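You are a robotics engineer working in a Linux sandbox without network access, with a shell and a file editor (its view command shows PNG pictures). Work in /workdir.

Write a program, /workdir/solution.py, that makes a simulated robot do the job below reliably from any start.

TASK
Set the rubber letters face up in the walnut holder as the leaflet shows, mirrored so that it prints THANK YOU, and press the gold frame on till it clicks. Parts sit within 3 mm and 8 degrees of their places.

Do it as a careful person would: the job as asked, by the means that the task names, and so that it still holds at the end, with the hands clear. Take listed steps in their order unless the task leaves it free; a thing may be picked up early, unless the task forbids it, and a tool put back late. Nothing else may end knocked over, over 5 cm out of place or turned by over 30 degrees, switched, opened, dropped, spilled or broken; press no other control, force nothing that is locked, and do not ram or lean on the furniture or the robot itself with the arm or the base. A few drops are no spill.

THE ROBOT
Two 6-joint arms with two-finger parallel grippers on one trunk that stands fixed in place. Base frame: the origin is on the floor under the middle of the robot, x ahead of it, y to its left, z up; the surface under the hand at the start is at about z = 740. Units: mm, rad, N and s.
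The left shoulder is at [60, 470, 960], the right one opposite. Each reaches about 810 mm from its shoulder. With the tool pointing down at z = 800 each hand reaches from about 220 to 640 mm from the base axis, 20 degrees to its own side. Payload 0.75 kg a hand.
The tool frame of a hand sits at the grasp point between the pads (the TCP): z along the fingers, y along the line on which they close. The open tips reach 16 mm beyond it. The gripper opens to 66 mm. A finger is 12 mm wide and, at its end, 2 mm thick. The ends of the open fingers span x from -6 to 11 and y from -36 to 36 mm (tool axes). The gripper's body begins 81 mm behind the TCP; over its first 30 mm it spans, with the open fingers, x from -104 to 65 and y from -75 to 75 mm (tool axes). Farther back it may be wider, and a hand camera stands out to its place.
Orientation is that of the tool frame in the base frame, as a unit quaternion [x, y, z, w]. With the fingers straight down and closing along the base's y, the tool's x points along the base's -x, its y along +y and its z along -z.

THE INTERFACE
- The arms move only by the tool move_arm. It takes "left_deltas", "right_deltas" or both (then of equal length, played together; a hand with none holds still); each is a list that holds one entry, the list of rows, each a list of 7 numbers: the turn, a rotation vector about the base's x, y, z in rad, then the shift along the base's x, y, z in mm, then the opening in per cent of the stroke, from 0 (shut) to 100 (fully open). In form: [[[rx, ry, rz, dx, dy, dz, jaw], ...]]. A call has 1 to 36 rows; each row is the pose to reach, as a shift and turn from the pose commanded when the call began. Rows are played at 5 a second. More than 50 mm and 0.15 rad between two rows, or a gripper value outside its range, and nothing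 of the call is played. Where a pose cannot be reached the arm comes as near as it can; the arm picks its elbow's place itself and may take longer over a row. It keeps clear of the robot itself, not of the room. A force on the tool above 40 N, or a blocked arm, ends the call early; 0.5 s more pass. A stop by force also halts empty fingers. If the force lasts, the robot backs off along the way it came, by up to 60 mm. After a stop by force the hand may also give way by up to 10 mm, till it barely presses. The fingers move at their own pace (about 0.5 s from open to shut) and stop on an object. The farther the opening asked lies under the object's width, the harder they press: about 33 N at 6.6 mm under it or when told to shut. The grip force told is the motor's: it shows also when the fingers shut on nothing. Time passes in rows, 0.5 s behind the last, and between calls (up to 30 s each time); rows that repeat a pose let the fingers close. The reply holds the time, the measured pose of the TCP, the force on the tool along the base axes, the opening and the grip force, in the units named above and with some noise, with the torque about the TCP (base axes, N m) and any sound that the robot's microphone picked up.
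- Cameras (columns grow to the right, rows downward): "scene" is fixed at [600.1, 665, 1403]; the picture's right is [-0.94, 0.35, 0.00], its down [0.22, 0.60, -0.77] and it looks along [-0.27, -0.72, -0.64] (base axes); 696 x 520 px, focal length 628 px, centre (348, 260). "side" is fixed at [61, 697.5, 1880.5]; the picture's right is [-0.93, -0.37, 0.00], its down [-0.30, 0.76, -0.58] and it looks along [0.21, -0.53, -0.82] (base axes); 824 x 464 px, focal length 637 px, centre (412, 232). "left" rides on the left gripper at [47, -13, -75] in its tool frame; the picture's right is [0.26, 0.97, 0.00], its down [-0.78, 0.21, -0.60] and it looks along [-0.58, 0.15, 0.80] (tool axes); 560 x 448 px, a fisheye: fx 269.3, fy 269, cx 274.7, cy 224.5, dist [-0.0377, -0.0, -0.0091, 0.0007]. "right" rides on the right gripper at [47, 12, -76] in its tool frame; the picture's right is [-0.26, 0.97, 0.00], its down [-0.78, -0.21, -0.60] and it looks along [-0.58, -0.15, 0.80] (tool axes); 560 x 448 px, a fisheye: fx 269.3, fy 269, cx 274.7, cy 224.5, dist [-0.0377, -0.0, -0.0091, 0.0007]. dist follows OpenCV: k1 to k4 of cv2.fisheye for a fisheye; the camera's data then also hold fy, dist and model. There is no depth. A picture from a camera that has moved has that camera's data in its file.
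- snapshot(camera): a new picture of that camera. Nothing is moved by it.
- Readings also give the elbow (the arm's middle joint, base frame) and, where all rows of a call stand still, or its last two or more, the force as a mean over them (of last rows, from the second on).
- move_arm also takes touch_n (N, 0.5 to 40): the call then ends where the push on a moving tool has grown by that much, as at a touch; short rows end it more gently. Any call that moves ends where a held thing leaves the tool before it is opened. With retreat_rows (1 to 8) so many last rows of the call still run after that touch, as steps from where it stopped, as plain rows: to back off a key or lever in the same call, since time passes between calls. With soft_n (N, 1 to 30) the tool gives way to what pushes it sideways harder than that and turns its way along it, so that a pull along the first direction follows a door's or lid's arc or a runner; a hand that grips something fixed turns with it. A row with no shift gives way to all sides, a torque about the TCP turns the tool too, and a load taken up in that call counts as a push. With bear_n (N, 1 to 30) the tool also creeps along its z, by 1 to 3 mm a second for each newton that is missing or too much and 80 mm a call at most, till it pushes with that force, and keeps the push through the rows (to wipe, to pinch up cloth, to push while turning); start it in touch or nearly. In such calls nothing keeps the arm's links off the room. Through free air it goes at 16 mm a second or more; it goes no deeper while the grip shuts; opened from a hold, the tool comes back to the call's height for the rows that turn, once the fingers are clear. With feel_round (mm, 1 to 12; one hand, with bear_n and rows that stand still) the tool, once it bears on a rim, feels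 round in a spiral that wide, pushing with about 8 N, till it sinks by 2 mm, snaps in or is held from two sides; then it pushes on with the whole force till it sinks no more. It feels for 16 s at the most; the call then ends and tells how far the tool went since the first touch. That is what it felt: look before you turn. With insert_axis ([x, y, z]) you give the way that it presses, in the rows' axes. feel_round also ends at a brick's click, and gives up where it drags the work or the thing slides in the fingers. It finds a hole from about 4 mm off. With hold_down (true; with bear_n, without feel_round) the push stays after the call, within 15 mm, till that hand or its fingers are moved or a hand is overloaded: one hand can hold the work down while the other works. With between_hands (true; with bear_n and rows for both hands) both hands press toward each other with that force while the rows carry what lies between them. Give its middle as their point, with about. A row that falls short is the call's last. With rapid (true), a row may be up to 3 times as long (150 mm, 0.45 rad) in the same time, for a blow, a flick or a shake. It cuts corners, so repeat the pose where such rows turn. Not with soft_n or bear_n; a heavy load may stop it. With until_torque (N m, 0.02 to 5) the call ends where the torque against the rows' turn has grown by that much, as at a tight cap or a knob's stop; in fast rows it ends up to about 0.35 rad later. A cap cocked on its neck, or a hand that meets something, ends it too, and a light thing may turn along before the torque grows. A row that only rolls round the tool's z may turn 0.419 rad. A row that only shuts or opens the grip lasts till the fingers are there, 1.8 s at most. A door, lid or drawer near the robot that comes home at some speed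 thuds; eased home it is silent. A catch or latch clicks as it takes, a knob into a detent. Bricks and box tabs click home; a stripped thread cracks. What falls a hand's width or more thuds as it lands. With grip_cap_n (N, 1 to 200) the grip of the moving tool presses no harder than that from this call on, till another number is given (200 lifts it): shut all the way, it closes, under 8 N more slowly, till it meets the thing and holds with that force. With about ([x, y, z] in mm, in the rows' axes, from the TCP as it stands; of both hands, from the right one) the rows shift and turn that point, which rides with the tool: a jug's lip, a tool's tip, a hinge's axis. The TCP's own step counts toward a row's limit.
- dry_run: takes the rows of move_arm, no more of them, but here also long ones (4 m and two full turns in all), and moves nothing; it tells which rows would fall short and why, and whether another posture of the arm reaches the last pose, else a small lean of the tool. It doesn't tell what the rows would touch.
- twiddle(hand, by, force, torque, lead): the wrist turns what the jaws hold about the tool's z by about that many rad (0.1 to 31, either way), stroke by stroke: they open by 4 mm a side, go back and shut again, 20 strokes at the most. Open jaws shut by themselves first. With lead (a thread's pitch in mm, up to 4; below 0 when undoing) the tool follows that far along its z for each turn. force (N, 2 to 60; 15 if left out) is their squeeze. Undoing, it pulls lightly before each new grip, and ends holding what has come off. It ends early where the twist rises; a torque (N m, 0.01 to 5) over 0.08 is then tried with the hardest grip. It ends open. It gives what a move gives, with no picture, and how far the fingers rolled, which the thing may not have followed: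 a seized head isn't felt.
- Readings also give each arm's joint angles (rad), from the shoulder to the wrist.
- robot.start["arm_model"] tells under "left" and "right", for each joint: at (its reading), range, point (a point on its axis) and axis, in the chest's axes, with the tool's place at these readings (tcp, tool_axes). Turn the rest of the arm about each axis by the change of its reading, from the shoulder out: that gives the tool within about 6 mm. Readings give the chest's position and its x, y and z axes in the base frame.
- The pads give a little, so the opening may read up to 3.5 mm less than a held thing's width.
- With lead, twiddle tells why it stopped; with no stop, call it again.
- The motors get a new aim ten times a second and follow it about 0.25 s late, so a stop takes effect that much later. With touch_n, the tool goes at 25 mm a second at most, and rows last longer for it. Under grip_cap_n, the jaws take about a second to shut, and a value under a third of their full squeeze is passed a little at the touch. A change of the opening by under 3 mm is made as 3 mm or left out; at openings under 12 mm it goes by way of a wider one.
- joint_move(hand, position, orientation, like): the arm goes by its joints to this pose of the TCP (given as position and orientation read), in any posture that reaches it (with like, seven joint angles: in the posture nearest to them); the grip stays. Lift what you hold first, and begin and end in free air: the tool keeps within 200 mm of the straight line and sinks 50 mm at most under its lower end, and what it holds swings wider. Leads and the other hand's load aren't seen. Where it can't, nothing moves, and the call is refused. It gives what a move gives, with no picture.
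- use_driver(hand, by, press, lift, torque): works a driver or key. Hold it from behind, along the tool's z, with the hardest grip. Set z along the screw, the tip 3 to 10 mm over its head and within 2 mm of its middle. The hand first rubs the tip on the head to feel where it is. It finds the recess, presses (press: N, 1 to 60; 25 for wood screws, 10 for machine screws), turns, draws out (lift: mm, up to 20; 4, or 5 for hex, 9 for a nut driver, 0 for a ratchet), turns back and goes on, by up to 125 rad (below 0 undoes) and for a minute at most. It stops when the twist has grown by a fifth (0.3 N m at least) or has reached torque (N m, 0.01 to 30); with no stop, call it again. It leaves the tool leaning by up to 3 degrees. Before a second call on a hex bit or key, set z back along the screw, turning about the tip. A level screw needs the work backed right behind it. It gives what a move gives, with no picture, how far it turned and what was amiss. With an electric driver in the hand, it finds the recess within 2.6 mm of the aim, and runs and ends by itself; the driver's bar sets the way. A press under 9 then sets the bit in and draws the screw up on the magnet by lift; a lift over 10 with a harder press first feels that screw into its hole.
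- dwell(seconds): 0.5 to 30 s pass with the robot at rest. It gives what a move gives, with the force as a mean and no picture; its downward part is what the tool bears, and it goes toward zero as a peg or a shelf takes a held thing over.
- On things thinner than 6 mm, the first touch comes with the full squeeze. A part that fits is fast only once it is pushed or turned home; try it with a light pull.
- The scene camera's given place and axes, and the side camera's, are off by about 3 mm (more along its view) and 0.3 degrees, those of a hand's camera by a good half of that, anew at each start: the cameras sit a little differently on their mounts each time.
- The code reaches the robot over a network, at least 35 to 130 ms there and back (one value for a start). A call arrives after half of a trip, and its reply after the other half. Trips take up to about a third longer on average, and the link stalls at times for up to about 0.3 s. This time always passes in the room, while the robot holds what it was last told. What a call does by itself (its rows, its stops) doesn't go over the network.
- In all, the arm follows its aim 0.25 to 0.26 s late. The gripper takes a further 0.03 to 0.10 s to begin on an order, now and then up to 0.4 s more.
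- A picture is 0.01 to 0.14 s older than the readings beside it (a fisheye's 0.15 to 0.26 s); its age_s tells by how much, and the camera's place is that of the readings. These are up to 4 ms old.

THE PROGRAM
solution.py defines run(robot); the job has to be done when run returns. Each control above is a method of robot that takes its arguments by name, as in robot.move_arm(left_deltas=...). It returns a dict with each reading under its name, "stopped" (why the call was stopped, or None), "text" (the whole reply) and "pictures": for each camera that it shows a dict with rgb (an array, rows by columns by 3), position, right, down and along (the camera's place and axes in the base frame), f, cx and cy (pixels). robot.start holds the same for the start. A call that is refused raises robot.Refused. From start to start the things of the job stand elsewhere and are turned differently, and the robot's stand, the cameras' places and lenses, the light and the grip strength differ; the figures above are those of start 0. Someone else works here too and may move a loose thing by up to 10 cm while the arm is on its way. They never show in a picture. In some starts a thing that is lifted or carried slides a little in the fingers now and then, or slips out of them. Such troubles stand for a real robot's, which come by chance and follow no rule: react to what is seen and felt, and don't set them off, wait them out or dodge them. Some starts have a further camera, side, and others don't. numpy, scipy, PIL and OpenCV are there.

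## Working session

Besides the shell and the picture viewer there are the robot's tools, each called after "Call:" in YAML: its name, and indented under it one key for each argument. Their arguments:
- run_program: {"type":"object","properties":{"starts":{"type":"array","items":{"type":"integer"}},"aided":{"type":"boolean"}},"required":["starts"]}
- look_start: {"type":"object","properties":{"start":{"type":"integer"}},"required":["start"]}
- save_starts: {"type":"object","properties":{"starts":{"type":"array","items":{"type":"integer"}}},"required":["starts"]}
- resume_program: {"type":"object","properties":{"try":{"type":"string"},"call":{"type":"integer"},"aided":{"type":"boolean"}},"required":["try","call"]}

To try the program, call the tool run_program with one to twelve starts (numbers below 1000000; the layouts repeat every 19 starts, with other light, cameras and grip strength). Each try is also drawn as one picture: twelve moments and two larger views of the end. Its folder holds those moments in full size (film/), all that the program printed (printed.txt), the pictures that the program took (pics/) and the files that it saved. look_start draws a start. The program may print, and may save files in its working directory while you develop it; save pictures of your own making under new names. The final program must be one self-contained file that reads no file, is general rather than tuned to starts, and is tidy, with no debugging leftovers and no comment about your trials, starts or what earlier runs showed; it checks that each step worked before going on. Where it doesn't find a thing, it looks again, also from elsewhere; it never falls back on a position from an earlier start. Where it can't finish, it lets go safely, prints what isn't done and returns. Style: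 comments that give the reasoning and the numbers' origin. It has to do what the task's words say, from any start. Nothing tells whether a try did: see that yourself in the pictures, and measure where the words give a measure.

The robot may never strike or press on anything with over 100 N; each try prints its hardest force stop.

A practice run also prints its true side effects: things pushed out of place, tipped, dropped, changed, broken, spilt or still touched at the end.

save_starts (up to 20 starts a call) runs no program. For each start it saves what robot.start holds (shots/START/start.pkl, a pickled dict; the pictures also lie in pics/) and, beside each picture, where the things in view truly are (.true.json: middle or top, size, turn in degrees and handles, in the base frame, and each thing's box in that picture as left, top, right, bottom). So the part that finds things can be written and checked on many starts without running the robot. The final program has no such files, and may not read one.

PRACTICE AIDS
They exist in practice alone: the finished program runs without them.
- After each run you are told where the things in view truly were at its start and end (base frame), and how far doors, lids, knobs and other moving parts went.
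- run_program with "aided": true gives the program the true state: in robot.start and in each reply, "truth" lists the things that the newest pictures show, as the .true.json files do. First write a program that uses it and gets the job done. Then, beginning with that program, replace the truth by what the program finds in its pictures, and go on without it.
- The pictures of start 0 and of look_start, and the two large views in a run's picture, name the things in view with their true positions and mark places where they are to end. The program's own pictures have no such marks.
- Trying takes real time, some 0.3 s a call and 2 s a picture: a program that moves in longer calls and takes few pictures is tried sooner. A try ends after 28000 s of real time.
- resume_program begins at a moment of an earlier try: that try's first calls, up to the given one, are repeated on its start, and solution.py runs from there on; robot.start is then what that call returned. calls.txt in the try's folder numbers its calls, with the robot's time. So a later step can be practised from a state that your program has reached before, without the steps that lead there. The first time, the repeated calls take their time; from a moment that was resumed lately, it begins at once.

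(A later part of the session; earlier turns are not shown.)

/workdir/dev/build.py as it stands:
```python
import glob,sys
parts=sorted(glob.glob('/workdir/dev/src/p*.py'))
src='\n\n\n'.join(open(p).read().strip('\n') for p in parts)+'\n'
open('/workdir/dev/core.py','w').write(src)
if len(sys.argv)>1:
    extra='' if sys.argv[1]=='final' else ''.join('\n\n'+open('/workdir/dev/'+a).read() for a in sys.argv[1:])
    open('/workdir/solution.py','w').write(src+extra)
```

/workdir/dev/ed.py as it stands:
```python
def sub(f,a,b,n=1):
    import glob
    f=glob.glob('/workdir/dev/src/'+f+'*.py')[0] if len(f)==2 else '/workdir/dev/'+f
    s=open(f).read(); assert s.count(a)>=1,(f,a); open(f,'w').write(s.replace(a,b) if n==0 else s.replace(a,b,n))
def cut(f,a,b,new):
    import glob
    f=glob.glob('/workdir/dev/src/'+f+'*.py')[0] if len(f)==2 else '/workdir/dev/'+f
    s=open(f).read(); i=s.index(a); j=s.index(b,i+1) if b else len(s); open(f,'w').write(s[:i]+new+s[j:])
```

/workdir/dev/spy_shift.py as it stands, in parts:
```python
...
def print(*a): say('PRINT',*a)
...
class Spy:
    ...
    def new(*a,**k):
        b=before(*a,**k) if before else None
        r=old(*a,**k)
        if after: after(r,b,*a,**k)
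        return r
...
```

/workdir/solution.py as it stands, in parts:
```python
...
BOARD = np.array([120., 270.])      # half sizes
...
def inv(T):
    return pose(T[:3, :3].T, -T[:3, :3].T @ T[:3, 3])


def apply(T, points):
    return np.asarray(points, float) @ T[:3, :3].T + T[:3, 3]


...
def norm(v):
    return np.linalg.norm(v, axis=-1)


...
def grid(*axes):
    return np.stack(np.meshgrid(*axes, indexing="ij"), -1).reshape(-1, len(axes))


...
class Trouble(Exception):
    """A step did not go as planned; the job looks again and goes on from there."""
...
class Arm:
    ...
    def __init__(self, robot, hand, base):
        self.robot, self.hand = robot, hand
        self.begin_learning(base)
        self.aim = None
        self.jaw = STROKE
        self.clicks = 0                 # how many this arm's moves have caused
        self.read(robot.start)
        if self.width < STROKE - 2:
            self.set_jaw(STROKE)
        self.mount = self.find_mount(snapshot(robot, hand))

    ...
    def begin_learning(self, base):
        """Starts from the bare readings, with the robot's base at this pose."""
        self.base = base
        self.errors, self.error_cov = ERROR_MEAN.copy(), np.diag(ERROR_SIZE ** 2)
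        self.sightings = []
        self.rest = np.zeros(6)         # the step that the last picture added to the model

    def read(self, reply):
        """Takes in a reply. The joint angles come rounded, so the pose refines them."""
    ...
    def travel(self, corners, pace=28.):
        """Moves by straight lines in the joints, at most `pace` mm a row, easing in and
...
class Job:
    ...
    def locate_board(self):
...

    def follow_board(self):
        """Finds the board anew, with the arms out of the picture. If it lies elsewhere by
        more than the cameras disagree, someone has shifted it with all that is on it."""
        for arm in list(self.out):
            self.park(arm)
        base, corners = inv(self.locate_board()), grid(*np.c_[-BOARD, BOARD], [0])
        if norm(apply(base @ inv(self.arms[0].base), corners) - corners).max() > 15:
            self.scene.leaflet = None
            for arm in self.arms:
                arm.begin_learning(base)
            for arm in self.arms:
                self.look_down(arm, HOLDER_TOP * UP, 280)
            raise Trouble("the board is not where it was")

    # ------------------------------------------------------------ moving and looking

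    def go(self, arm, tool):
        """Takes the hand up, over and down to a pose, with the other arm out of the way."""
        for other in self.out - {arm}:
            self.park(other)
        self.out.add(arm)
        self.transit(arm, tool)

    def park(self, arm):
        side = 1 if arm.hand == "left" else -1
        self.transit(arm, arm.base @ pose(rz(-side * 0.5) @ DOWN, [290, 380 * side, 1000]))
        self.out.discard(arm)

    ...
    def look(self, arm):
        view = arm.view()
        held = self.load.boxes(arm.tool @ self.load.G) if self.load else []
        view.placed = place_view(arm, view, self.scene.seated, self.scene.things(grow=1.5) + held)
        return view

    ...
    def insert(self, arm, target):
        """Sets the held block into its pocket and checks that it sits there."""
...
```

```bash
cd /workdir && for s in 12 6; do echo == $s; grep -A22 SHIFT runs/023_start$s/out.txt | cut -c1-200; tail -4 runs/023_start$s/out.txt | cut -c1-200; grep PRINT runs/023_start$s/out.txt | cut -c1-120; done
```

```text
== 12
81 SHIFT [53.5 45.1]
81 plan A [ -20. -194.   25.] z[0.0, 0.0, 1.0] yaw82 0s holds 46 -> right w18 tilts 0 0 cost 0.1 SEAT
83      look right NOT PLACED 0.0
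83 PRINT Looking again: a block is not where it was.
87      look right NOT PLACED 0.0
87 follow_board
96 PRINT Looking again: no camera shows the board.
98      look left NOT PLACED 0.0
98 follow_board
107 PRINT Looking again: no camera shows the board.
109      look left NOT PLACED 0.0
109 follow_board
118 PRINT Looking again: no camera shows the board.
120      look left NOT PLACED 0.0
120 follow_board
129 PRINT Looking again: no camera shows the board.
131      look left NOT PLACED 0.0
131 follow_board
140 PRINT Looking again: no camera shows the board.
142      look left NOT PLACED 0.0
142 follow_board
151 PRINT Looking again: no camera shows the board.
153      look left NOT PLACED 0.0
208 follow_board
217 PRINT Looking again: no camera shows the board.
217 PRINT Not done: set the A; set the N; set the K; set the leaf; set the Y; set the O; set the U; put the frame on; press the frame till it clicks.
217 END cpu 189
83 PRINT Looking again: a block is not where it was.
96 PRINT Looking again: no camera shows the board.
107 PRINT Looking again: no camera shows the board.
118 PRINT Looking again: no camera shows the board.
129 PRINT Looking again: no camera shows the board.
140 PRINT Looking again: no camera shows the board.
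151 PRINT Looking again: no camera shows the board.
162 PRINT Looking again: no camera shows the board.
173 PRINT Looking again: no camera shows the board.
184 PRINT Looking again: no camera shows the board.
195 PRINT Looking again: no camera shows the board.
206 PRINT Looking again: no camera shows the board.
217 PRINT Looking again: no camera shows the board.
217 PRINT Not done: set the A; set the N; set the K; set the leaf; set the Y; set the O; set the U; put the frame on; pr
== 6
69 SHIFT [ 32.8 -61.8]
69 plan A [  49. -169.   24.] z[-0.0, 0.0, 1.0] yaw159 0s holds 53 -> right w18 tilts 16 16 cost 0.7 SEAT
71      look right NOT PLACED 0.0
71 PRINT Looking again: a block is not where it was.
75      look right NOT PLACED 0.0
75 follow_board
80      look left placed 12.6
83      look right placed 12.1
83 PRINT Looking again: the board is not where it was.
87      look right placed 2.6
100      look left placed 3.6
102      look left placed 2.7
106      lying [91, 100] [-100. -319.   11.] 1.12 None [-101. -318.   13.] z[0.01, 0.0, -1.0] yaw-180
106 scene 16s views 10 seated [0, 1] frame [85.7 -0.1  9.3] leaflet [169.1 -57.3] doubt [] | A N Y O U leaf None:[-101. -318.   13.] z[0.01, 0.0, -1.0] yaw-180
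106 plan N [-74. -27.  25.] z[0.0, 0.0, 1.0] yaw74 0s holds 69 -> left w18 tilts 8 8 cost 0.2 SEAT
112   picked: calls 6 grip [-1.2 -0.  -2.2] [-0.  -0.3  0. ] w 16.6
115   load [0.6 0.2 0. ] [-0.1  0.6  0.2]
117   load [ 0. -0. -0.] [-0.1  0.1  0. ]
122   feed True calls 5 at [-0.3  0.4  7.8] F [ 0.6 -0.1  4.5]
126 plan leaf [-95. 264.  25.] z[0.0, -0.0, 1.0] yaw61 0s holds 54 -> left w18 tilts 0 0 cost 0.3 SEAT
132   picked: calls 6 grip [-0.6 -0.  -0.1] [ 0.  -0.3  0. ] w 16.6
135   load [ 0.2  0.2 -0.3] [-0.5  0.6 -0.4]
137   load [-0.   0.   0.1] [ 0.2  0.1 -0. ]
315 pressed 10
321 holder [] (array([ 0.2, -0.5, 33.7]), np.float64(1.1))
325 PRINT The stamp is set and closed.
325 END cpu 102
71 PRINT Looking again: a block is not where it was.
83 PRINT Looking again: the board is not where it was.
325 PRINT The stamp is set and closed.
```

```bash
cd /workdir && ls runs/023_start12/pics | grep -v json | grep -E "scene|side" | head -8; ls runs/023_start6/pics | grep -v json | grep -E "scene|side"; python3 - <<'EOF'
import glob
from PIL import Image
fs=sorted(glob.glob('/workdir/runs/023_start12/pics/*_scene.png'))
gs=sorted(glob.glob('/workdir/runs/023_start6/pics/*_scene.png'))
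ims=[Image.open(f) for f in (fs[2],gs[-1])]
W=sum(i.width for i in ims); o=Image.new('RGB',(W,max(i.height for i in ims))); x=0
for i in ims: o.paste(i,(x,0)); x+=i.width
o.save('/tmp/t.png'); print(fs[2],gs[-1])
EOF
```

```text
000_scene.png
000_side.png
001_scene.png
110_scene.png
111_side.png
114_scene.png
115_side.png
122_scene.png
000_scene.png
000_side.png
001_scene.png
094_scene.png
095_side.png
/workdir/runs/023_start12/pics/110_scene.png /workdir/runs/023_start6/pics/094_scene.png
```

View /tmp/t.png

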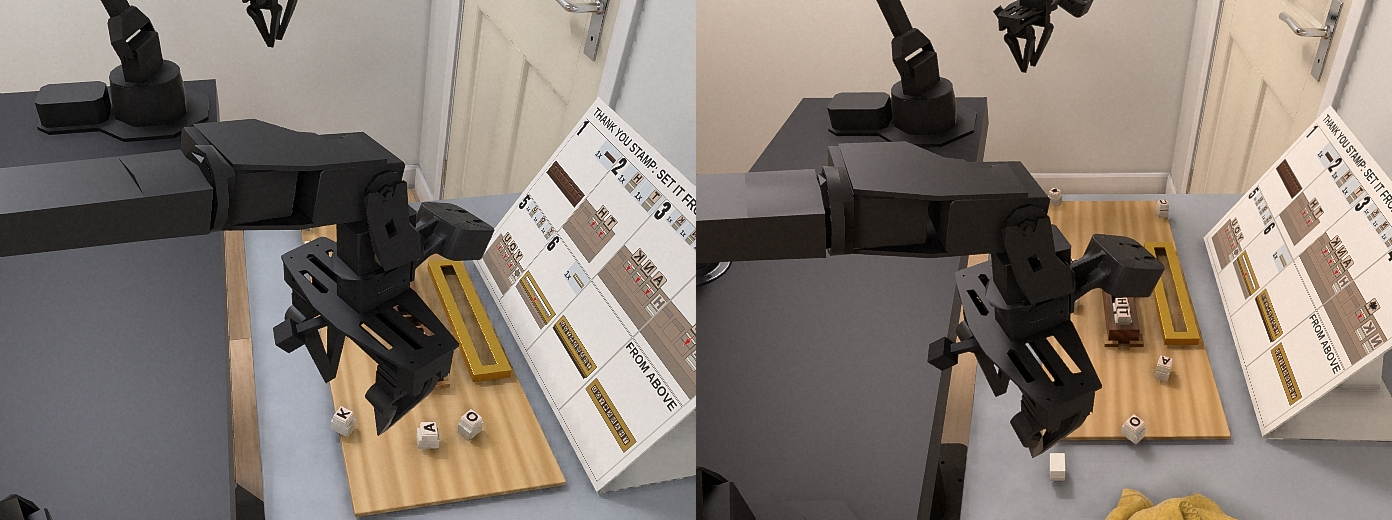

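```bash
cd /workdir/dev && cat > /tmp/e.py <<'EOF'
import sys; sys.path.insert(0,'/workdir/dev')
from ed import *
cut('pa','    def follow_board','    # ------------------------------------------------------------ moving and looking','''    def follow_board(self):
        """Finds the board anew, with the arms raised as they were at first. If it lies
        elsewhere by more than the cameras disagree, someone has shifted it."""
        for arm in list(self.out):
            self.park(arm)
        self.out = set(self.arms)
        for arm in self.arms:
            arm.travel(np.array([arm.q, arm.raised]))
        base, corners = inv(self.locate_board()), grid(*np.c_[-BOARD, BOARD], [0])
        if norm(apply(base @ inv(self.arms[0].base), corners) - corners).max() > 15:
            self.scene.leaflet = None
            for arm in self.arms:
                arm.begin_learning(base)
                self.look(arm)
            raise Trouble("the board is not where it was")

''')
sub('p4','''        self.read(robot.start)
''','''        self.read(robot.start)
        self.raised = self.q
''')
EOF
python3 /tmp/e.py; python3 build.py spy_shift.py && python3 -m py_compile ../solution.py && echo ok; grep -n "snapshot\|travel" ../runs/023_start12/calls.txt | head -3
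```

```text
ok
1:1 0.1 s snapshot
2:2 1.6 s snapshot
3:3 1.8 s snapshot
```

Call:
run_program:
  starts: [12,9]
  aided: true

```text
start 12: the program ran to its end; ended at 702 s after 338 calls; force stops 0; side effects: none; picture: runs/024_start12/film.png
truly, at the start (base frame, mm): letter t block middle [535.0, 139.0, 764.0], turned 72.0 degrees; letter h block middle [404.0, -310.0, 764.0], turned 95.0 degrees; letter a block middle [400.0, -259.0, 764.0], turned 83.0 degrees; letter n block middle [330.0, -55.0, 764.0], turned -55.0 degrees; letter k block middle [306.0, -223.0, 764.0], turned -130.0 degrees; maple leaf block middle [308.0, 105.0, 764.0], turned 176.0 degrees; letter y block middle [424.0, 74.0, 764.0], turned -147.0 degrees; letter o block middle [453.0, -252.0, 764.0], turned -58.0 degrees; letter u block middle [308.0, 187.0, 764.0], turned 61.0 degrees; gold retaining frame middle [505.0, -65.0, 757.0], turned -90.0 degrees; walnut stamp holder middle [420.0, -65.0, 765.0], turned -90.0 degrees; letter stamp board middle [420.0, -65.0, 749.0], turned -90.0 degrees; leaflet middle [660.0, -137.0, 873.0], turned -88.0 degrees; leaf-stamped t-shirt middle [448.0, -506.0, 770.0], its own corners (two of the hem, then the upper outer ends) [[467.0, -458.0, 742.0], [462.0, -523.0, 741.0], [465.0, -590.0, 741.0], [409.0, -444.0, 741.0]], the middle of its top edge [437.0, -559.0, 767.0], 21% lying open
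truly, at the end (base frame, mm): letter t block middle [419.0, -158.0, 782.0], turned -90.0 degrees; letter h block middle [419.0, -134.0, 782.0], turned -90.0 degrees; letter a block middle [419.0, -111.0, 782.0], turned -90.0 degrees; letter n block middle [419.0, -88.0, 782.0], turned 90.0 degrees; letter k block middle [419.0, -66.0, 782.0], turned -90.0 degrees; maple leaf block middle [419.0, -42.0, 782.0], turned -90.0 degrees; letter y block middle [419.0, -20.0, 782.0], turned -90.0 degrees; letter o block middle [419.0, 3.0, 782.0], turned 90.0 degrees; letter u block middle [419.0, 27.0, 782.0], turned -90.0 degrees; gold retaining frame middle [420.0, -65.0, 780.0], turned -90.0 degrees; leaf-stamped t-shirt middle [448.0, -506.0, 770.0], its own corners (two of the hem, then the upper outer ends) [[467.0, -458.0, 742.0], [462.0, -523.0, 741.0], [465.0, -590.0, 741.0], [409.0, -444.0, 741.0]], the middle of its top edge [437.0, -559.0, 767.0], 21% lying open; walnut stamp holder middle [420.0, -65.0, 765.0], turned -90.0 degrees; letter stamp board middle [420.0, -65.0, 749.0], turned -90.0 degrees

start 9: the program ran to its end; ended at 710 s after 369 calls; force stops 0; side effects: none; picture: runs/024_start9/film.png
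truly, at the start (base frame, mm): letter t block middle [460.0, 126.0, 764.0], turned 38.0 degrees; letter h block middle [428.0, -274.0, 764.0], turned -78.0 degrees; letter a block middle [306.0, -271.0, 764.0], turned -105.0 degrees; letter n block middle [385.0, 233.0, 752.0], turned -13.0 degrees; letter k block middle [327.0, -202.0, 764.0], turned 149.0 degrees; maple leaf block middle [348.0, -123.0, 764.0], turned 23.0 degrees; letter y block middle [337.0, -33.0, 764.0], turned 65.0 degrees; letter o block middle [526.0, -269.0, 764.0], turned -84.0 degrees; letter u block middle [321.0, 113.0, 764.0], turned -126.0 degrees; gold retaining frame middle [505.0, -65.0, 757.0], turned -90.0 degrees; walnut stamp holder middle [420.0, -65.0, 765.0], turned -90.0 degrees; letter stamp board middle [420.0, -65.0, 749.0], turned -90.0 degrees; leaflet middle [686.0, -141.0, 873.0], turned -84.0 degrees
truly, at the end (base frame, mm): letter t block middle [419.0, -158.0, 782.0], turned -90.0 degrees; letter h block middle [419.0, -135.0, 782.0], turned -90.0 degrees; letter a block middle [419.0, -112.0, 782.0], turned -90.0 degrees; letter n block middle [419.0, -89.0, 782.0], turned 90.0 degrees; letter k block middle [419.0, -66.0, 782.0], turned -90.0 degrees; maple leaf block middle [419.0, -43.0, 782.0], turned -90.0 degrees; letter y block middle [419.0, -20.0, 782.0], turned -90.0 degrees; letter o block middle [419.0, 3.0, 782.0], turned 90.0 degrees; letter u block middle [419.0, 26.0, 782.0], turned -90.0 degrees; gold retaining frame middle [420.0, -66.0, 780.0], turned -90.0 degrees; leaf-stamped t-shirt middle [448.0, -506.0, 770.0], its own corners (two of the hem, then the upper outer ends) [[467.0, -458.0, 742.0], [462.0, -523.0, 741.0], [465.0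, -590.0, 741.0], [409.0, -444.0, 741.0]], the middle of its top edge [437.0, -559.0, 767.0], 21% lying open; walnut stamp holder middle [420.0, -66.0, 765.0], turned -90.0 degrees; letter stamp board middle [420.0, -65.0, 749.0], turned -90.0 degrees
```

```bash
cd /workdir/dev && python3 build.py final && python3 -m py_compile ../solution.py && wc -l ../solution.py && awk 'length>100' ../solution.py | wc -l && grep -n -i "trial\|start [0-9]\|run [0-9]\|open(\|pickle" ../solution.py | head
```

```text
2243 ../solution.py
0
1475:            if near and self.is_open(point):
1481:            if len(self.blocks) + len(self.seated) < 9 and self.is_open(point):
1485:    def is_open(self, point):
```

Call:
run_program:
  starts: [200,201,202,203,204,205,206,207,208,209,210,211]

```text
start 200: the program ran to its end; ended at 946 s after 445 calls; force stops 0; side effects: none; picture: runs/025_start200/film.png
truly, at the start (base frame, mm): letter t block middle [318.0, 209.0, 764.0], turned -78.0 degrees; letter h block middle [493.0, -303.0, 749.0], turned -125.0 degrees; letter a block middle [405.0, -190.0, 764.0], turned -75.0 degrees; letter n block middle [371.0, 182.0, 764.0], turned -131.0 degrees; letter k block middle [348.0, -143.0, 764.0], turned 15.0 degrees; maple leaf block middle [435.0, 176.0, 764.0], turned 102.0 degrees; letter y block middle [373.0, 130.0, 764.0], turned 33.0 degrees; letter o block middle [303.0, -267.0, 764.0], turned 31.0 degrees; letter u block middle [277.0, 176.0, 749.0], turned -6.0 degrees; gold retaining frame middle [505.0, -15.0, 757.0], turned -90.0 degrees; walnut stamp holder middle [420.0, -15.0, 765.0], turned -90.0 degrees; letter stamp board middle [420.0, -15.0, 749.0], turned -90.0 degrees; leaflet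 middle [690.0, 0.0, 873.0], turned -87.0 degrees
truly, at the end (base frame, mm): letter t block middle [421.0, -106.0, 782.0], turned -90.0 degrees; letter h block middle [420.0, -83.0, 782.0], turned -90.0 degrees; letter a block middle [420.0, -60.0, 782.0], turned -90.0 degrees; letter n block middle [420.0, -37.0, 782.0], turned -90.0 degrees; letter k block middle [420.0, -14.0, 782.0], turned -90.0 degrees; maple leaf block middle [420.0, 9.0, 782.0], turned -89.0 degrees; letter y block middle [420.0, 32.0, 782.0], turned -90.0 degrees; letter o block middle [420.0, 55.0, 782.0], turned -90.0 degrees; letter u block middle [420.0, 78.0, 782.0], turned -90.0 degrees; gold retaining frame middle [420.0, -14.0, 780.0], turned -90.0 degrees; leaf-stamped t-shirt middle [448.0, -456.0, 770.0], its own corners (two of the hem, then the upper outer ends) [[467.0, -408.0, 742.0], [462.0, -473.0, 741.0], [465.0, -540.0, 741.0], [409.0, -394.0, 741.0]], the middle of its top edge [437.0, -509.0, 767.0], 21% lying open
Looking again: the right arm did not get where it was sent.
Looking again: a block is not where it was.
The stamp is set and closed.

start 201: the program ran to its end; ended at 665 s after 328 calls; force stops 0; side effects: none; picture: runs/025_start201/film.png
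truly, at the start (base frame, mm): letter t block middle [279.0, 173.0, 764.0], turned 30.0 degrees; letter h block middle [471.0, -272.0, 749.0], turned 26.0 degrees; letter a block middle [459.0, -121.0, 764.0], turned 34.0 degrees; letter n block middle [276.0, 277.0, 764.0], turned 138.0 degrees; letter k block middle [278.0, -162.0, 764.0], turned 56.0 degrees; maple leaf block middle [292.0, 15.0, 764.0], turned 153.0 degrees; letter y block middle [363.0, 205.0, 764.0], turned -175.0 degrees; letter o block middle [309.0, -89.0, 764.0], turned 1.0 degrees; letter u block middle [506.0, 292.0, 754.0], turned -58.0 degrees; gold retaining frame middle [455.0, 35.0, 757.0], turned -90.0 degrees; walnut stamp holder middle [370.0, 35.0, 765.0], turned -90.0 degrees; letter stamp board middle [370.0, 35.0, 749.0], turned -90.0 degrees; leaflet middle [644.0, -50.0, 873.0], turned -93.0 degrees
truly, at the end (base frame, mm): letter t block middle [369.0, -57.0, 782.0], turned -90.0 degrees; letter h block middle [369.0, -34.0, 782.0], turned -90.0 degrees; letter a block middle [369.0, -11.0, 782.0], turned -90.0 degrees; letter n block middle [369.0, 12.0, 782.0], turned -90.0 degrees; letter k block middle [369.0, 34.0, 782.0], turned -90.0 degrees; maple leaf block middle [370.0, 58.0, 782.0], turned -90.0 degrees; letter y block middle [370.0, 81.0, 782.0], turned -90.0 degrees; letter o block middle [369.0, 104.0, 782.0], turned -90.0 degrees; letter u block middle [369.0, 127.0, 782.0], turned -90.0 degrees; gold retaining frame middle [370.0, 35.0, 780.0], turned -90.0 degrees; leaf-stamped t-shirt middle [398.0, -406.0, 770.0], its own corners (two of the hem, then the upper outer ends) [[417.0, -358.0, 742.0], [412.0, -423.0, 741.0], [415.0, -490.0, 741.0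], [359.0, -344.0, 741.0]], the middle of its top edge [387.0, -459.0, 767.0], 21% lying open; folded yellow t-shirt middle [360.0, -711.0, 750.0], turned -91.0 degrees; walnut stamp holder middle [370.0, 35.0, 765.0], turned -90.0 degrees; letter stamp board middle [370.0, 35.0, 749.0], turned -90.0 degrees
Looking again: a block is not where it was.
The stamp is set and closed.

start 202: the program ran to its end; ended at 562 s after 284 calls; force stops 0; side effects: none; picture: runs/025_start202/film.png
truly, at the start (base frame, mm): letter t block middle [535.0, 139.0, 764.0], turned 72.0 degrees; letter h block middle [404.0, -310.0, 764.0], turned 95.0 degrees; letter a block middle [400.0, -259.0, 764.0], turned 82.0 degrees; letter n block middle [330.0, -55.0, 764.0], turned -55.0 degrees; letter k block middle [306.0, -223.0, 764.0], turned -130.0 degrees; maple leaf block middle [308.0, 105.0, 764.0], turned 176.0 degrees; letter y block middle [424.0, 74.0, 764.0], turned -147.0 degrees; letter o block middle [453.0, -252.0, 764.0], turned -58.0 degrees; letter u block middle [308.0, 187.0, 764.0], turned 61.0 degrees; gold retaining frame middle [505.0, -65.0, 757.0], turned -90.0 degrees; walnut stamp holder middle [420.0, -65.0, 765.0], turned -90.0 degrees; letter stamp board middle [420.0, -65.0, 749.0], turned -90.0 degrees; leaflet middle [660.0, -137.0, 873.0], turned -88.0 degrees
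truly, at the end (base frame, mm): letter t block middle [420.0, -158.0, 782.0], turned -90.0 degrees; letter h block middle [420.0, -135.0, 782.0], turned -90.0 degrees; letter a block middle [420.0, -112.0, 782.0], turned -90.0 degrees; letter n block middle [420.0, -88.0, 782.0], turned 90.0 degrees; letter k block middle [420.0, -66.0, 782.0], turned -90.0 degrees; maple leaf block middle [420.0, -43.0, 782.0], turned -90.0 degrees; letter y block middle [419.0, -20.0, 782.0], turned -90.0 degrees; letter o block middle [419.0, 3.0, 782.0], turned -90.0 degrees; letter u block middle [419.0, 26.0, 782.0], turned -90.0 degrees; gold retaining frame middle [420.0, -65.0, 780.0], turned -90.0 degrees; leaf-stamped t-shirt middle [448.0, -506.0, 770.0], its own corners (two of the hem, then the upper outer ends) [[467.0, -458.0, 742.0], [462.0, -523.0, 741.0], [465.0, -590.0, 741.0], [409.0, -444.0, 741.0]], the middle of its top edge [437.0, -559.0, 767.0], 21% lying open; walnut stamp holder middle [420.0, -65.0, 765.0], turned -90.0 degrees; letter stamp board middle [420.0, -65.0, 749.0], turned -90.0 degrees
Looking again: the right arm was stopped (stopped in row 6 (right hand): the held thing left the tool; the commanded pose is now the measured one).
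The stamp is set and closed.

start 203: the program ran to its end; ended at 516 s after 282 calls; force stops 0; side effects: none; picture: runs/025_start203/film.png
truly, at the start (base frame, mm): letter t block middle [267.0, 127.0, 752.0], turned -93.0 degrees; letter h block middle [351.0, -144.0, 764.0], turned -54.0 degrees; letter a block middle [533.0, -234.0, 764.0], turned -153.0 degrees; letter n block middle [512.0, 173.0, 764.0], turned -52.0 degrees; letter k block middle [445.0, -248.0, 764.0], turned -3.0 degrees; maple leaf block middle [441.0, 186.0, 764.0], turned 122.0 degrees; letter y block middle [338.0, 68.0, 764.0], turned -155.0 degrees; letter o block middle [422.0, -159.0, 764.0], turned 45.0 degrees; letter u block middle [439.0, 249.0, 764.0], turned 116.0 degrees; gold retaining frame middle [505.0, -15.0, 757.0], turned -90.0 degrees; walnut stamp holder middle [420.0, -15.0, 765.0], turned -90.0 degrees; letter stamp board middle [420.0, -15.0, 749.0], turned -90.0 degrees; leaflet middle [671.0, 26.0, 873.0], turned -93.0 degrees; leaf-stamped t-shirt middle [448.0, -456.0, 770.0], its own corners (two of the hem, then the upper outer ends) [[467.0, -408.0, 742.0], [462.0, -473.0, 741.0], [465.0, -540.0, 741.0], [409.0, -394.0, 741.0]], the middle of its top edge [437.0, -509.0, 767.0], 21% lying open
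truly, at the end (base frame, mm): letter t block middle [419.0, -106.0, 782.0], turned -89.0 degrees; letter h block middle [419.0, -83.0, 782.0], turned -90.0 degrees; letter a block middle [419.0, -60.0, 782.0], turned -89.0 degrees; letter n block middle [419.0, -37.0, 782.0], turned -90.0 degrees; letter k block middle [419.0, -14.0, 782.0], turned -90.0 degrees; maple leaf block middle [419.0, 9.0, 782.0], turned -90.0 degrees; letter y block middle [420.0, 31.0, 782.0], turned -90.0 degrees; letter o block middle [419.0, 55.0, 782.0], turned -90.0 degrees; letter u block middle [419.0, 77.0, 782.0], turned -90.0 degrees; gold retaining frame middle [420.0, -14.0, 780.0], turned -90.0 degrees; leaf-stamped t-shirt middle [448.0, -456.0, 770.0], its own corners (two of the hem, then the upper outer ends) [[467.0, -408.0, 742.0], [462.0, -473.0, 741.0], [465.0, -540.0, 741.0], [409.0, -394.0, 741.0]], the middle of its top edge [437.0, -509.0, 767.0], 21% lying open
The stamp is set and closed.

start 204: the program ran to its end; ended at 1691 s after 671 calls; force stops 0; side effects: none; picture: runs/025_start204/film.png
truly, at the start (base frame, mm): letter t block middle [556.0, 263.0, 749.0], turned 27.0 degrees; letter h block middle [368.0, -203.0, 764.0], turned 88.0 degrees; letter a block middle [515.0, -179.0, 764.0], turned 70.0 degrees; letter n block middle [552.0, 308.0, 754.0], turned -156.0 degrees; letter k block middle [302.0, -259.0, 749.0], turned -125.0 degrees; maple leaf block middle [316.0, 301.0, 764.0], turned -141.0 degrees; letter y block middle [357.0, 157.0, 764.0], turned 10.0 degrees; letter o block middle [413.0, -202.0, 764.0], turned 66.0 degrees; letter u block middle [304.0, 157.0, 764.0], turned 7.0 degrees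; gold retaining frame middle [505.0, 35.0, 757.0], turned -90.0 degrees; walnut stamp holder middle [420.0, 35.0, 765.0], turned -90.0 degrees; letter stamp board middle [420.0, 35.0, 749.0], turned -90.0 degrees; leaf-stamped t-shirt middle [448.0, -406.0, 770.0], its own corners (two of the hem, then the upper outer ends) [[467.0, -358.0, 742.0], [462.0, -423.0, 741.0], [465.0, -490.0, 741.0], [409.0, -344.0, 741.0]], the middle of its top edge [437.0, -459.0, 767.0], 21% lying open; leaflet middle [697.0, 34.0, 873.0], turned -89.0 degrees
truly, at the end (base frame, mm): letter t block middle [419.0, -57.0, 782.0], turned -90.0 degrees; letter h block middle [419.0, -34.0, 782.0], turned -90.0 degrees; letter a block middle [419.0, -12.0, 782.0], turned -90.0 degrees; letter n block middle [419.0, 11.0, 782.0], turned 90.0 degrees; letter k block middle [419.0, 35.0, 782.0], turned -90.0 degrees; maple leaf block middle [419.0, 57.0, 782.0], turned -90.0 degrees; letter y block middle [419.0, 80.0, 782.0], turned -90.0 degrees; letter o block middle [420.0, 103.0, 782.0], turned -90.0 degrees; letter u block middle [420.0, 126.0, 782.0], turned -90.0 degrees; gold retaining frame middle [420.0, 34.0, 780.0], turned -90.0 degrees; leaf-stamped t-shirt middle [448.0, -406.0, 770.0], its own corners (two of the hem, then the upper outer ends) [[467.0, -358.0, 742.0], [462.0, -423.0, 741.0], [465.0, -490.0, 741.0], [409.0, -344.0, 741.0]], the middle of its top edge [437.0, -459.0, 767.0], 21% lying open; folded yellow t-shirt middle [410.0, -711.0, 750.0], turned -91.0 degrees; walnut stamp holder middle [420.0, 34.0, 765.0], turned -90.0 degrees; letter stamp board middle [420.0, 35.0, 749.0], turned -90.0 degrees
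truly, parts that move: door lever turns from 0 (shut) to 40 (open) degrees: -0 at the start, -0 to -0 on the way, -0 at the end
Looking again: a block that was set down does not show.
Looking again: a block does not show.
Looking again: a block does not show.
Looking again: a block does not show.
Looking again: a block does not show.
Looking again: a block does not show.
Looking again: a block does not show.
The stamp is set and closed.

start 205: the program ran to its end; ended at 518 s after 287 calls; force stops 0; side effects: none; picture: runs/025_start205/film.png
truly, at the start (base frame, mm): letter t block middle [392.0, 234.0, 764.0], turned 170.0 degrees; letter h block middle [360.0, -94.0, 764.0], turned -74.0 degrees; letter a block middle [509.0, -228.0, 764.0], turned 96.0 degrees; letter n block middle [312.0, 132.0, 764.0], turned -161.0 degrees; letter k block middle [518.0, -110.0, 764.0], turned 82.0 degrees; maple leaf block middle [316.0, -34.0, 764.0], turned -163.0 degrees; letter y block middle [363.0, 182.0, 764.0], turned -44.0 degrees; letter o block middle [401.0, -133.0, 764.0], turned -128.0 degrees; letter u block middle [313.0, 172.0, 764.0], turned -76.0 degrees; gold retaining frame middle [505.0, 35.0, 757.0], turned -90.0 degrees; walnut stamp holder middle [420.0, 35.0, 765.0], turned -90.0 degrees; letter stamp board middle [420.0, 35.0, 749.0], turned -90.0 degrees
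truly, at the end (base frame, mm): letter t block middle [420.0, -57.0, 782.0], turned -90.0 degrees; letter h block middle [420.0, -34.0, 782.0], turned -90.0 degrees; letter a block middle [420.0, -11.0, 782.0], turned -90.0 degrees; letter n block middle [420.0, 12.0, 782.0], turned 90.0 degrees; letter k block middle [420.0, 34.0, 782.0], turned -90.0 degrees; maple leaf block middle [420.0, 57.0, 782.0], turned -90.0 degrees; letter y block middle [420.0, 81.0, 782.0], turned -91.0 degrees; letter o block middle [420.0, 104.0, 782.0], turned -90.0 degrees; letter u block middle [420.0, 126.0, 782.0], turned -90.0 degrees; gold retaining frame middle [420.0, 35.0, 780.0], turned -90.0 degrees; leaf-stamped t-shirt middle [448.0, -406.0, 770.0], its own corners (two of the hem, then the upper outer ends) [[467.0, -358.0, 742.0], [462.0, -423.0, 741.0], [465.0, -490.0, 741.0], [409.0, -344.0, 741.0]], the middle of its top edge [437.0, -459.0, 767.0], 21% lying open; folded yellow t-shirt middle [410.0, -710.0, 750.0], turned -91.0 degrees; walnut stamp holder middle [420.0, 35.0, 765.0], turned -90.0 degrees; letter stamp board middle [420.0, 35.0, 749.0], turned -90.0 degrees
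The stamp is set and closed.

start 206: the program ran to its end; ended at 761 s after 349 calls; force stops 0; side effects: none; picture: runs/025_start206/film.png
truly, at the start (base frame, mm): letter t block middle [439.0, 288.0, 749.0], turned 87.0 degrees; letter h block middle [552.0, -314.0, 749.0], turned 128.0 degrees; letter a block middle [324.0, -137.0, 749.0], turned 113.0 degrees; letter n block middle [366.0, 116.0, 764.0], turned 57.0 degrees; letter k block middle [579.0, -155.0, 764.0], turned -129.0 degrees; maple leaf block middle [512.0, 193.0, 764.0], turned 54.0 degrees; letter y block middle [410.0, -24.0, 764.0], turned 89.0 degrees; letter o block middle [389.0, -173.0, 764.0], turned -165.0 degrees; letter u block middle [353.0, 73.0, 764.0], turned -4.0 degrees; gold retaining frame middle [560.0, 14.0, 757.0], turned 84.0 degrees; walnut stamp holder middle [470.0, -15.0, 765.0], turned -90.0 degrees; letter stamp board middle [470.0, -15.0, 749.0], turned -90.0 degrees; leaflet middle [717.0, 61.0, 873.0], turned -92.0 degrees
truly, at the end (base frame, mm): letter t block middle [470.0, -107.0, 782.0], turned -90.0 degrees; letter h block middle [470.0, -83.0, 782.0], turned -90.0 degrees; letter a block middle [470.0, -60.0, 782.0], turned -90.0 degrees; letter n block middle [470.0, -38.0, 782.0], turned 90.0 degrees; letter k block middle [470.0, -15.0, 782.0], turned -90.0 degrees; maple leaf block middle [470.0, 8.0, 782.0], turned -90.0 degrees; letter y block middle [470.0, 31.0, 782.0], turned -90.0 degrees; letter o block middle [469.0, 54.0, 782.0], turned 90.0 degrees; letter u block middle [470.0, 77.0, 782.0], turned -90.0 degrees; gold retaining frame middle [470.0, -15.0, 780.0], turned 90.0 degrees; leaf-stamped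 t-shirt middle [498.0, -456.0, 770.0], its own corners (two of the hem, then the upper outer ends) [[517.0, -407.0, 742.0], [512.0, -473.0, 741.0], [515.0, -540.0, 741.0], [459.0, -393.0, 741.0]], the middle of its top edge [487.0, -509.0, 767.0], 21% lying open
The stamp is set and closed.

start 207: the program ran to its end; ended at 757 s after 356 calls; force stops 0; side effects: none; picture: runs/025_start207/film.png
truly, at the start (base frame, mm): letter t block middle [352.0, 248.0, 764.0], turned 31.0 degrees; letter h block middle [517.0, -158.0, 764.0], turned -105.0 degrees; letter a block middle [553.0, -298.0, 759.0], turned 32.0 degrees; letter n block middle [326.0, 82.0, 749.0], turned -174.0 degrees; letter k block middle [579.0, -250.0, 764.0], turned -99.0 degrees; maple leaf block middle [588.0, 222.0, 764.0], turned 142.0 degrees; letter y block middle [387.0, 170.0, 764.0], turned 110.0 degrees; letter o block middle [371.0, -151.0, 764.0], turned -39.0 degrees; letter u block middle [539.0, 193.0, 764.0], turned 85.0 degrees; gold retaining frame middle [555.0, -15.0, 757.0], turned -90.0 degrees; walnut stamp holder middle [470.0, -15.0, 765.0], turned -90.0 degrees; letter stamp board middle [470.0, -15.0, 749.0], turned -90.0 degrees; leaflet middle [747.0, -113.0, 873.0], turned -90.0 degrees
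truly, at the end (base frame, mm): letter t block middle [470.0, -107.0, 782.0], turned -90.0 degrees; letter h block middle [470.0, -83.0, 782.0], turned -90.0 degrees; letter a block middle [470.0, -61.0, 782.0], turned -90.0 degrees; letter n block middle [469.0, -37.0, 782.0], turned -90.0 degrees; letter k block middle [470.0, -14.0, 782.0], turned -90.0 degrees; maple leaf block middle [469.0, 9.0, 782.0], turned -90.0 degrees; letter y block middle [469.0, 32.0, 782.0], turned -90.0 degrees; letter o block middle [470.0, 55.0, 782.0], turned 90.0 degrees; letter u block middle [469.0, 77.0, 782.0], turned -90.0 degrees; gold retaining frame middle [470.0, -15.0, 780.0], turned -90.0 degrees; leaf-stamped t-shirt middle [498.0, -456.0, 770.0], its own corners (two of the hem, then the upper outer ends) [[517.0, -407.0, 742.0], [512.0, -473.0, 741.0], [515.0, -540.0, 741.0], [459.0, -393.0, 741.0]], the middle of its top edge [487.0, -509.0, 767.0], 21% lying open
Looking again: a block is not where it was.
The stamp is set and closed.

start 208: the program ran to its end; ended at 735 s after 370 calls; force stops 0; side effects: none; picture: runs/025_start208/film.png
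truly, at the start (base frame, mm): letter t block middle [372.0, 80.0, 764.0], turned 81.0 degrees; letter h block middle [356.0, -233.0, 764.0], turned 155.0 degrees; letter a block middle [316.0, -316.0, 749.0], turned 146.0 degrees; letter n block middle [469.0, 90.0, 764.0], turned -174.0 degrees; letter k block middle [575.0, -339.0, 764.0], turned 42.0 degrees; maple leaf block middle [581.0, 106.0, 764.0], turned 3.0 degrees; letter y block middle [448.0, 38.0, 764.0], turned 85.0 degrees; letter o block middle [454.0, -317.0, 764.0], turned 146.0 degrees; letter u block middle [384.0, 132.0, 764.0], turned -141.0 degrees; gold retaining frame middle [555.0, -115.0, 757.0], turned -90.0 degrees; walnut stamp holder middle [470.0, -115.0, 765.0], turned -90.0 degrees; letter stamp board middle [470.0, -115.0, 749.0], turned -90.0 degrees; leaflet middle [735.0, -171.0, 873.0], turned -82.0 degrees
truly, at the end (base frame, mm): letter t block middle [469.0, -207.0, 782.0], turned -90.0 degrees; letter h block middle [469.0, -185.0, 782.0], turned -90.0 degrees; letter a block middle [469.0, -161.0, 782.0], turned -89.0 degrees; letter n block middle [469.0, -138.0, 782.0], turned -90.0 degrees; letter k block middle [469.0, -116.0, 782.0], turned -90.0 degrees; maple leaf block middle [469.0, -92.0, 782.0], turned -90.0 degrees; letter y block middle [469.0, -70.0, 782.0], turned -90.0 degrees; letter o block middle [469.0, -46.0, 782.0], turned -90.0 degrees; letter u block middle [469.0, -24.0, 782.0], turned -90.0 degrees; gold retaining frame middle [470.0, -115.0, 780.0], turned -90.0 degrees; leaf-stamped t-shirt middle [498.0, -556.0, 770.0], its own corners (two of the hem, then the upper outer ends) [[517.0, -508.0, 742.0], [512.0, -573.0, 741.0],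 [515.0, -640.0, 741.0], [459.0, -494.0, 741.0]], the middle of its top edge [487.0, -609.0, 767.0], 21% lying open; walnut stamp holder middle [470.0, -115.0, 765.0], turned -90.0 degrees; letter stamp board middle [470.0, -115.0, 749.0], turned -90.0 degrees
Looking again: the fingers do not get hold of a part.
The stamp is set and closed.

start 209: the program ran to its end; ended at 698 s after 342 calls; force stops 0; side effects: none; picture: runs/025_start209/film.png
truly, at the start (base frame, mm): letter t block middle [561.0, 209.0, 749.0], turned -174.0 degrees; letter h block middle [457.0, -151.0, 764.0], turned -112.0 degrees; letter a block middle [268.0, -237.0, 749.0], turned -151.0 degrees; letter n block middle [303.0, 148.0, 764.0], turned -114.0 degrees; letter k block middle [380.0, -219.0, 764.0], turned -53.0 degrees; maple leaf block middle [308.0, 304.0, 764.0], turned 88.0 degrees; letter y block middle [361.0, 82.0, 764.0], turned -126.0 degrees; letter o block middle [380.0, -179.0, 764.0], turned 87.0 degrees; letter u block middle [492.0, 214.0, 764.0], turned 97.0 degrees; gold retaining frame middle [505.0, 35.0, 757.0], turned -90.0 degrees; walnut stamp holder middle [420.0, 35.0, 765.0], turned -90.0 degrees; letter stamp board middle [420.0, 35.0, 749.0], turned -90.0 degrees; leaf-stamped t-shirt middle [448.0, -406.0, 770.0], its own corners (two of the hem, then the upper outer ends) [[467.0, -358.0, 742.0], [462.0, -423.0, 741.0], [465.0, -490.0, 741.0], [409.0, -344.0, 741.0]], the middle of its top edge [437.0, -459.0, 767.0], 21% lying open
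truly, at the end (base frame, mm): letter t block middle [420.0, -57.0, 782.0], turned -90.0 degrees; letter h block middle [420.0, -35.0, 782.0], turned -90.0 degrees; letter a block middle [420.0, -12.0, 782.0], turned -89.0 degrees; letter n block middle [420.0, 11.0, 782.0], turned 90.0 degrees; letter k block middle [420.0, 35.0, 782.0], turned -89.0 degrees; maple leaf block middle [420.0, 57.0, 782.0], turned -90.0 degrees; letter y block middle [420.0, 81.0, 782.0], turned -90.0 degrees; letter o block middle [420.0, 104.0, 782.0], turned -90.0 degrees; letter u block middle [420.0, 126.0, 782.0], turned -90.0 degrees; gold retaining frame middle [420.0, 34.0, 780.0], turned -90.0 degrees; leaf-stamped t-shirt middle [448.0, -406.0, 770.0], its own corners (two of the hem, then the upper outer ends) [[467.0, -358.0, 742.0], [462.0, -423.0, 741.0], [465.0, -490.0, 741.0], [409.0, -344.0, 741.0]], the middle of its top edge [437.0, -459.0, 767.0], 21% lying open; folded yellow t-shirt middle [410.0, -711.0, 750.0], turned -91.0 degrees; walnut stamp holder middle [420.0, 34.0, 765.0], turned -90.0 degrees; letter stamp board middle [420.0, 35.0, 749.0], turned -90.0 degrees
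The stamp is set and closed.

start 210: the program ran to its end; ended at 1218 s after 535 calls; force stops 0; side effects: none; picture: runs/025_start210/film.png
truly, at the start (base frame, mm): letter t block middle [270.0, 161.0, 749.0], turned 48.0 degrees; letter h block middle [526.0, -220.0, 764.0], turned 146.0 degrees; letter a block middle [362.0, -334.0, 764.0], turned -99.0 degrees; letter n block middle [371.0, -76.0, 764.0], turned 154.0 degrees; letter k block middle [515.0, -321.0, 764.0], turned 84.0 degrees; maple leaf block middle [301.0, -19.0, 764.0], turned 56.0 degrees; letter y block middle [397.0, 100.0, 764.0], turned 75.0 degrees; letter o block middle [373.0, -232.0, 764.0], turned -118.0 degrees; letter u block middle [566.0, 162.0, 749.0], turned 63.0 degrees; gold retaining frame middle [505.0, -65.0, 757.0], turned -90.0 degrees; walnut stamp holder middle [420.0, -65.0, 765.0], turned -90.0 degrees; letter stamp board middle [420.0, -65.0, 749.0], turned -90.0 degrees
truly, at the end (base frame, mm): letter t block middle [420.0, -157.0, 782.0], turned -90.0 degrees; letter h block middle [419.0, -134.0, 782.0], turned -90.0 degrees; letter a block middle [420.0, -112.0, 782.0], turned -90.0 degrees; letter n block middle [420.0, -89.0, 782.0], turned 90.0 degrees; letter k block middle [420.0, -66.0, 782.0], turned -90.0 degrees; maple leaf block middle [420.0, -42.0, 782.0], turned -90.0 degrees; letter y block middle [420.0, -19.0, 782.0], turned -90.0 degrees; letter o block middle [420.0, 4.0, 782.0], turned 90.0 degrees; letter u block middle [420.0, 26.0, 782.0], turned -90.0 degrees; gold retaining frame middle [420.0, -65.0, 780.0], turned -90.0 degrees; leaf-stamped t-shirt middle [448.0, -506.0, 770.0], its own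 corners (two of the hem, then the upper outer ends) [[467.0, -458.0, 742.0], [462.0, -523.0, 741.0], [465.0, -590.0, 741.0], [409.0, -444.0, 741.0]], the middle of its top edge [437.0, -559.0, 767.0], 21% lying open; walnut stamp holder middle [420.0, -65.0, 765.0], turned -90.0 degrees; letter stamp board middle [420.0, -65.0, 749.0], turned -90.0 degrees
truly, parts that move: door lever turns from 0 (shut) to 40 (open) degrees: -0 at the start, -0 to -0 on the way, -0 at the end
Looking again: a block does not show.
Looking again: a block does not show.
Looking again: a block is not where it was.
Looking again: a block does not show.
Looking again: a block is not where it was.
Looking again: a block is not where it was.
Looking again: what was held does not show in the hand.
Not done: put the frame on.

start 211: the program ran to its end; ended at 567 s after 289 calls; force stops 0; side effects: none; picture: runs/025_start211/film.png
truly, at the start (base frame, mm): letter t block middle [287.0, 121.0, 759.0], turned 120.0 degrees; letter h block middle [467.0, -343.0, 764.0], turned -115.0 degrees; letter a block middle [427.0, -363.0, 764.0], turned 26.0 degrees; letter n block middle [478.0, 25.0, 764.0], turned 91.0 degrees; letter k block middle [452.0, -285.0, 764.0], turned -154.0 degrees; maple leaf block middle [328.0, -206.0, 764.0], turned 50.0 degrees; letter y block middle [401.0, 64.0, 764.0], turned 75.0 degrees; letter o block middle [278.0, -277.0, 749.0], turned 110.0 degrees; letter u block middle [357.0, 112.0, 764.0], turned 70.0 degrees; gold retaining frame middle [505.0, -115.0, 757.0], turned -90.0 degrees; walnut stamp holder middle [420.0, -115.0, 765.0], turned -90.0 degrees; letter stamp board middle [420.0, -115.0, 749.0],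 turned -90.0 degrees; leaflet middle [669.0, -90.0, 873.0], turned -93.0 degrees
truly, at the end (base frame, mm): letter t block middle [419.0, -207.0, 782.0], turned -90.0 degrees; letter h block middle [419.0, -185.0, 782.0], turned -90.0 degrees; letter a block middle [419.0, -161.0, 782.0], turned -90.0 degrees; letter n block middle [420.0, -138.0, 782.0], turned -90.0 degrees; letter k block middle [419.0, -115.0, 782.0], turned -90.0 degrees; maple leaf block middle [419.0, -92.0, 782.0], turned -90.0 degrees; letter y block middle [420.0, -69.0, 782.0], turned -90.0 degrees; letter o block middle [420.0, -46.0, 782.0], turned -90.0 degrees; letter u block middle [419.0, -24.0, 782.0], turned -90.0 degrees; gold retaining frame middle [420.0, -115.0, 780.0], turned -90.0 degrees; leaf-stamped t-shirt middle [448.0, -556.0, 770.0], its own corners (two of the hem, then the upper outer ends) [[467.0, -508.0, 742.0], [462.0, -573.0, 741.0], [465.0, -640.0, 741.0], [409.0, -494.0, 741.0]], the middle of its top edge [437.0, -609.0, 767.0], 21% lying open; walnut stamp holder middle [420.0, -115.0, 765.0], turned -90.0 degrees; letter stamp board middle [420.0, -115.0, 749.0], turned -90.0 degrees
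The stamp is set and closed.
```

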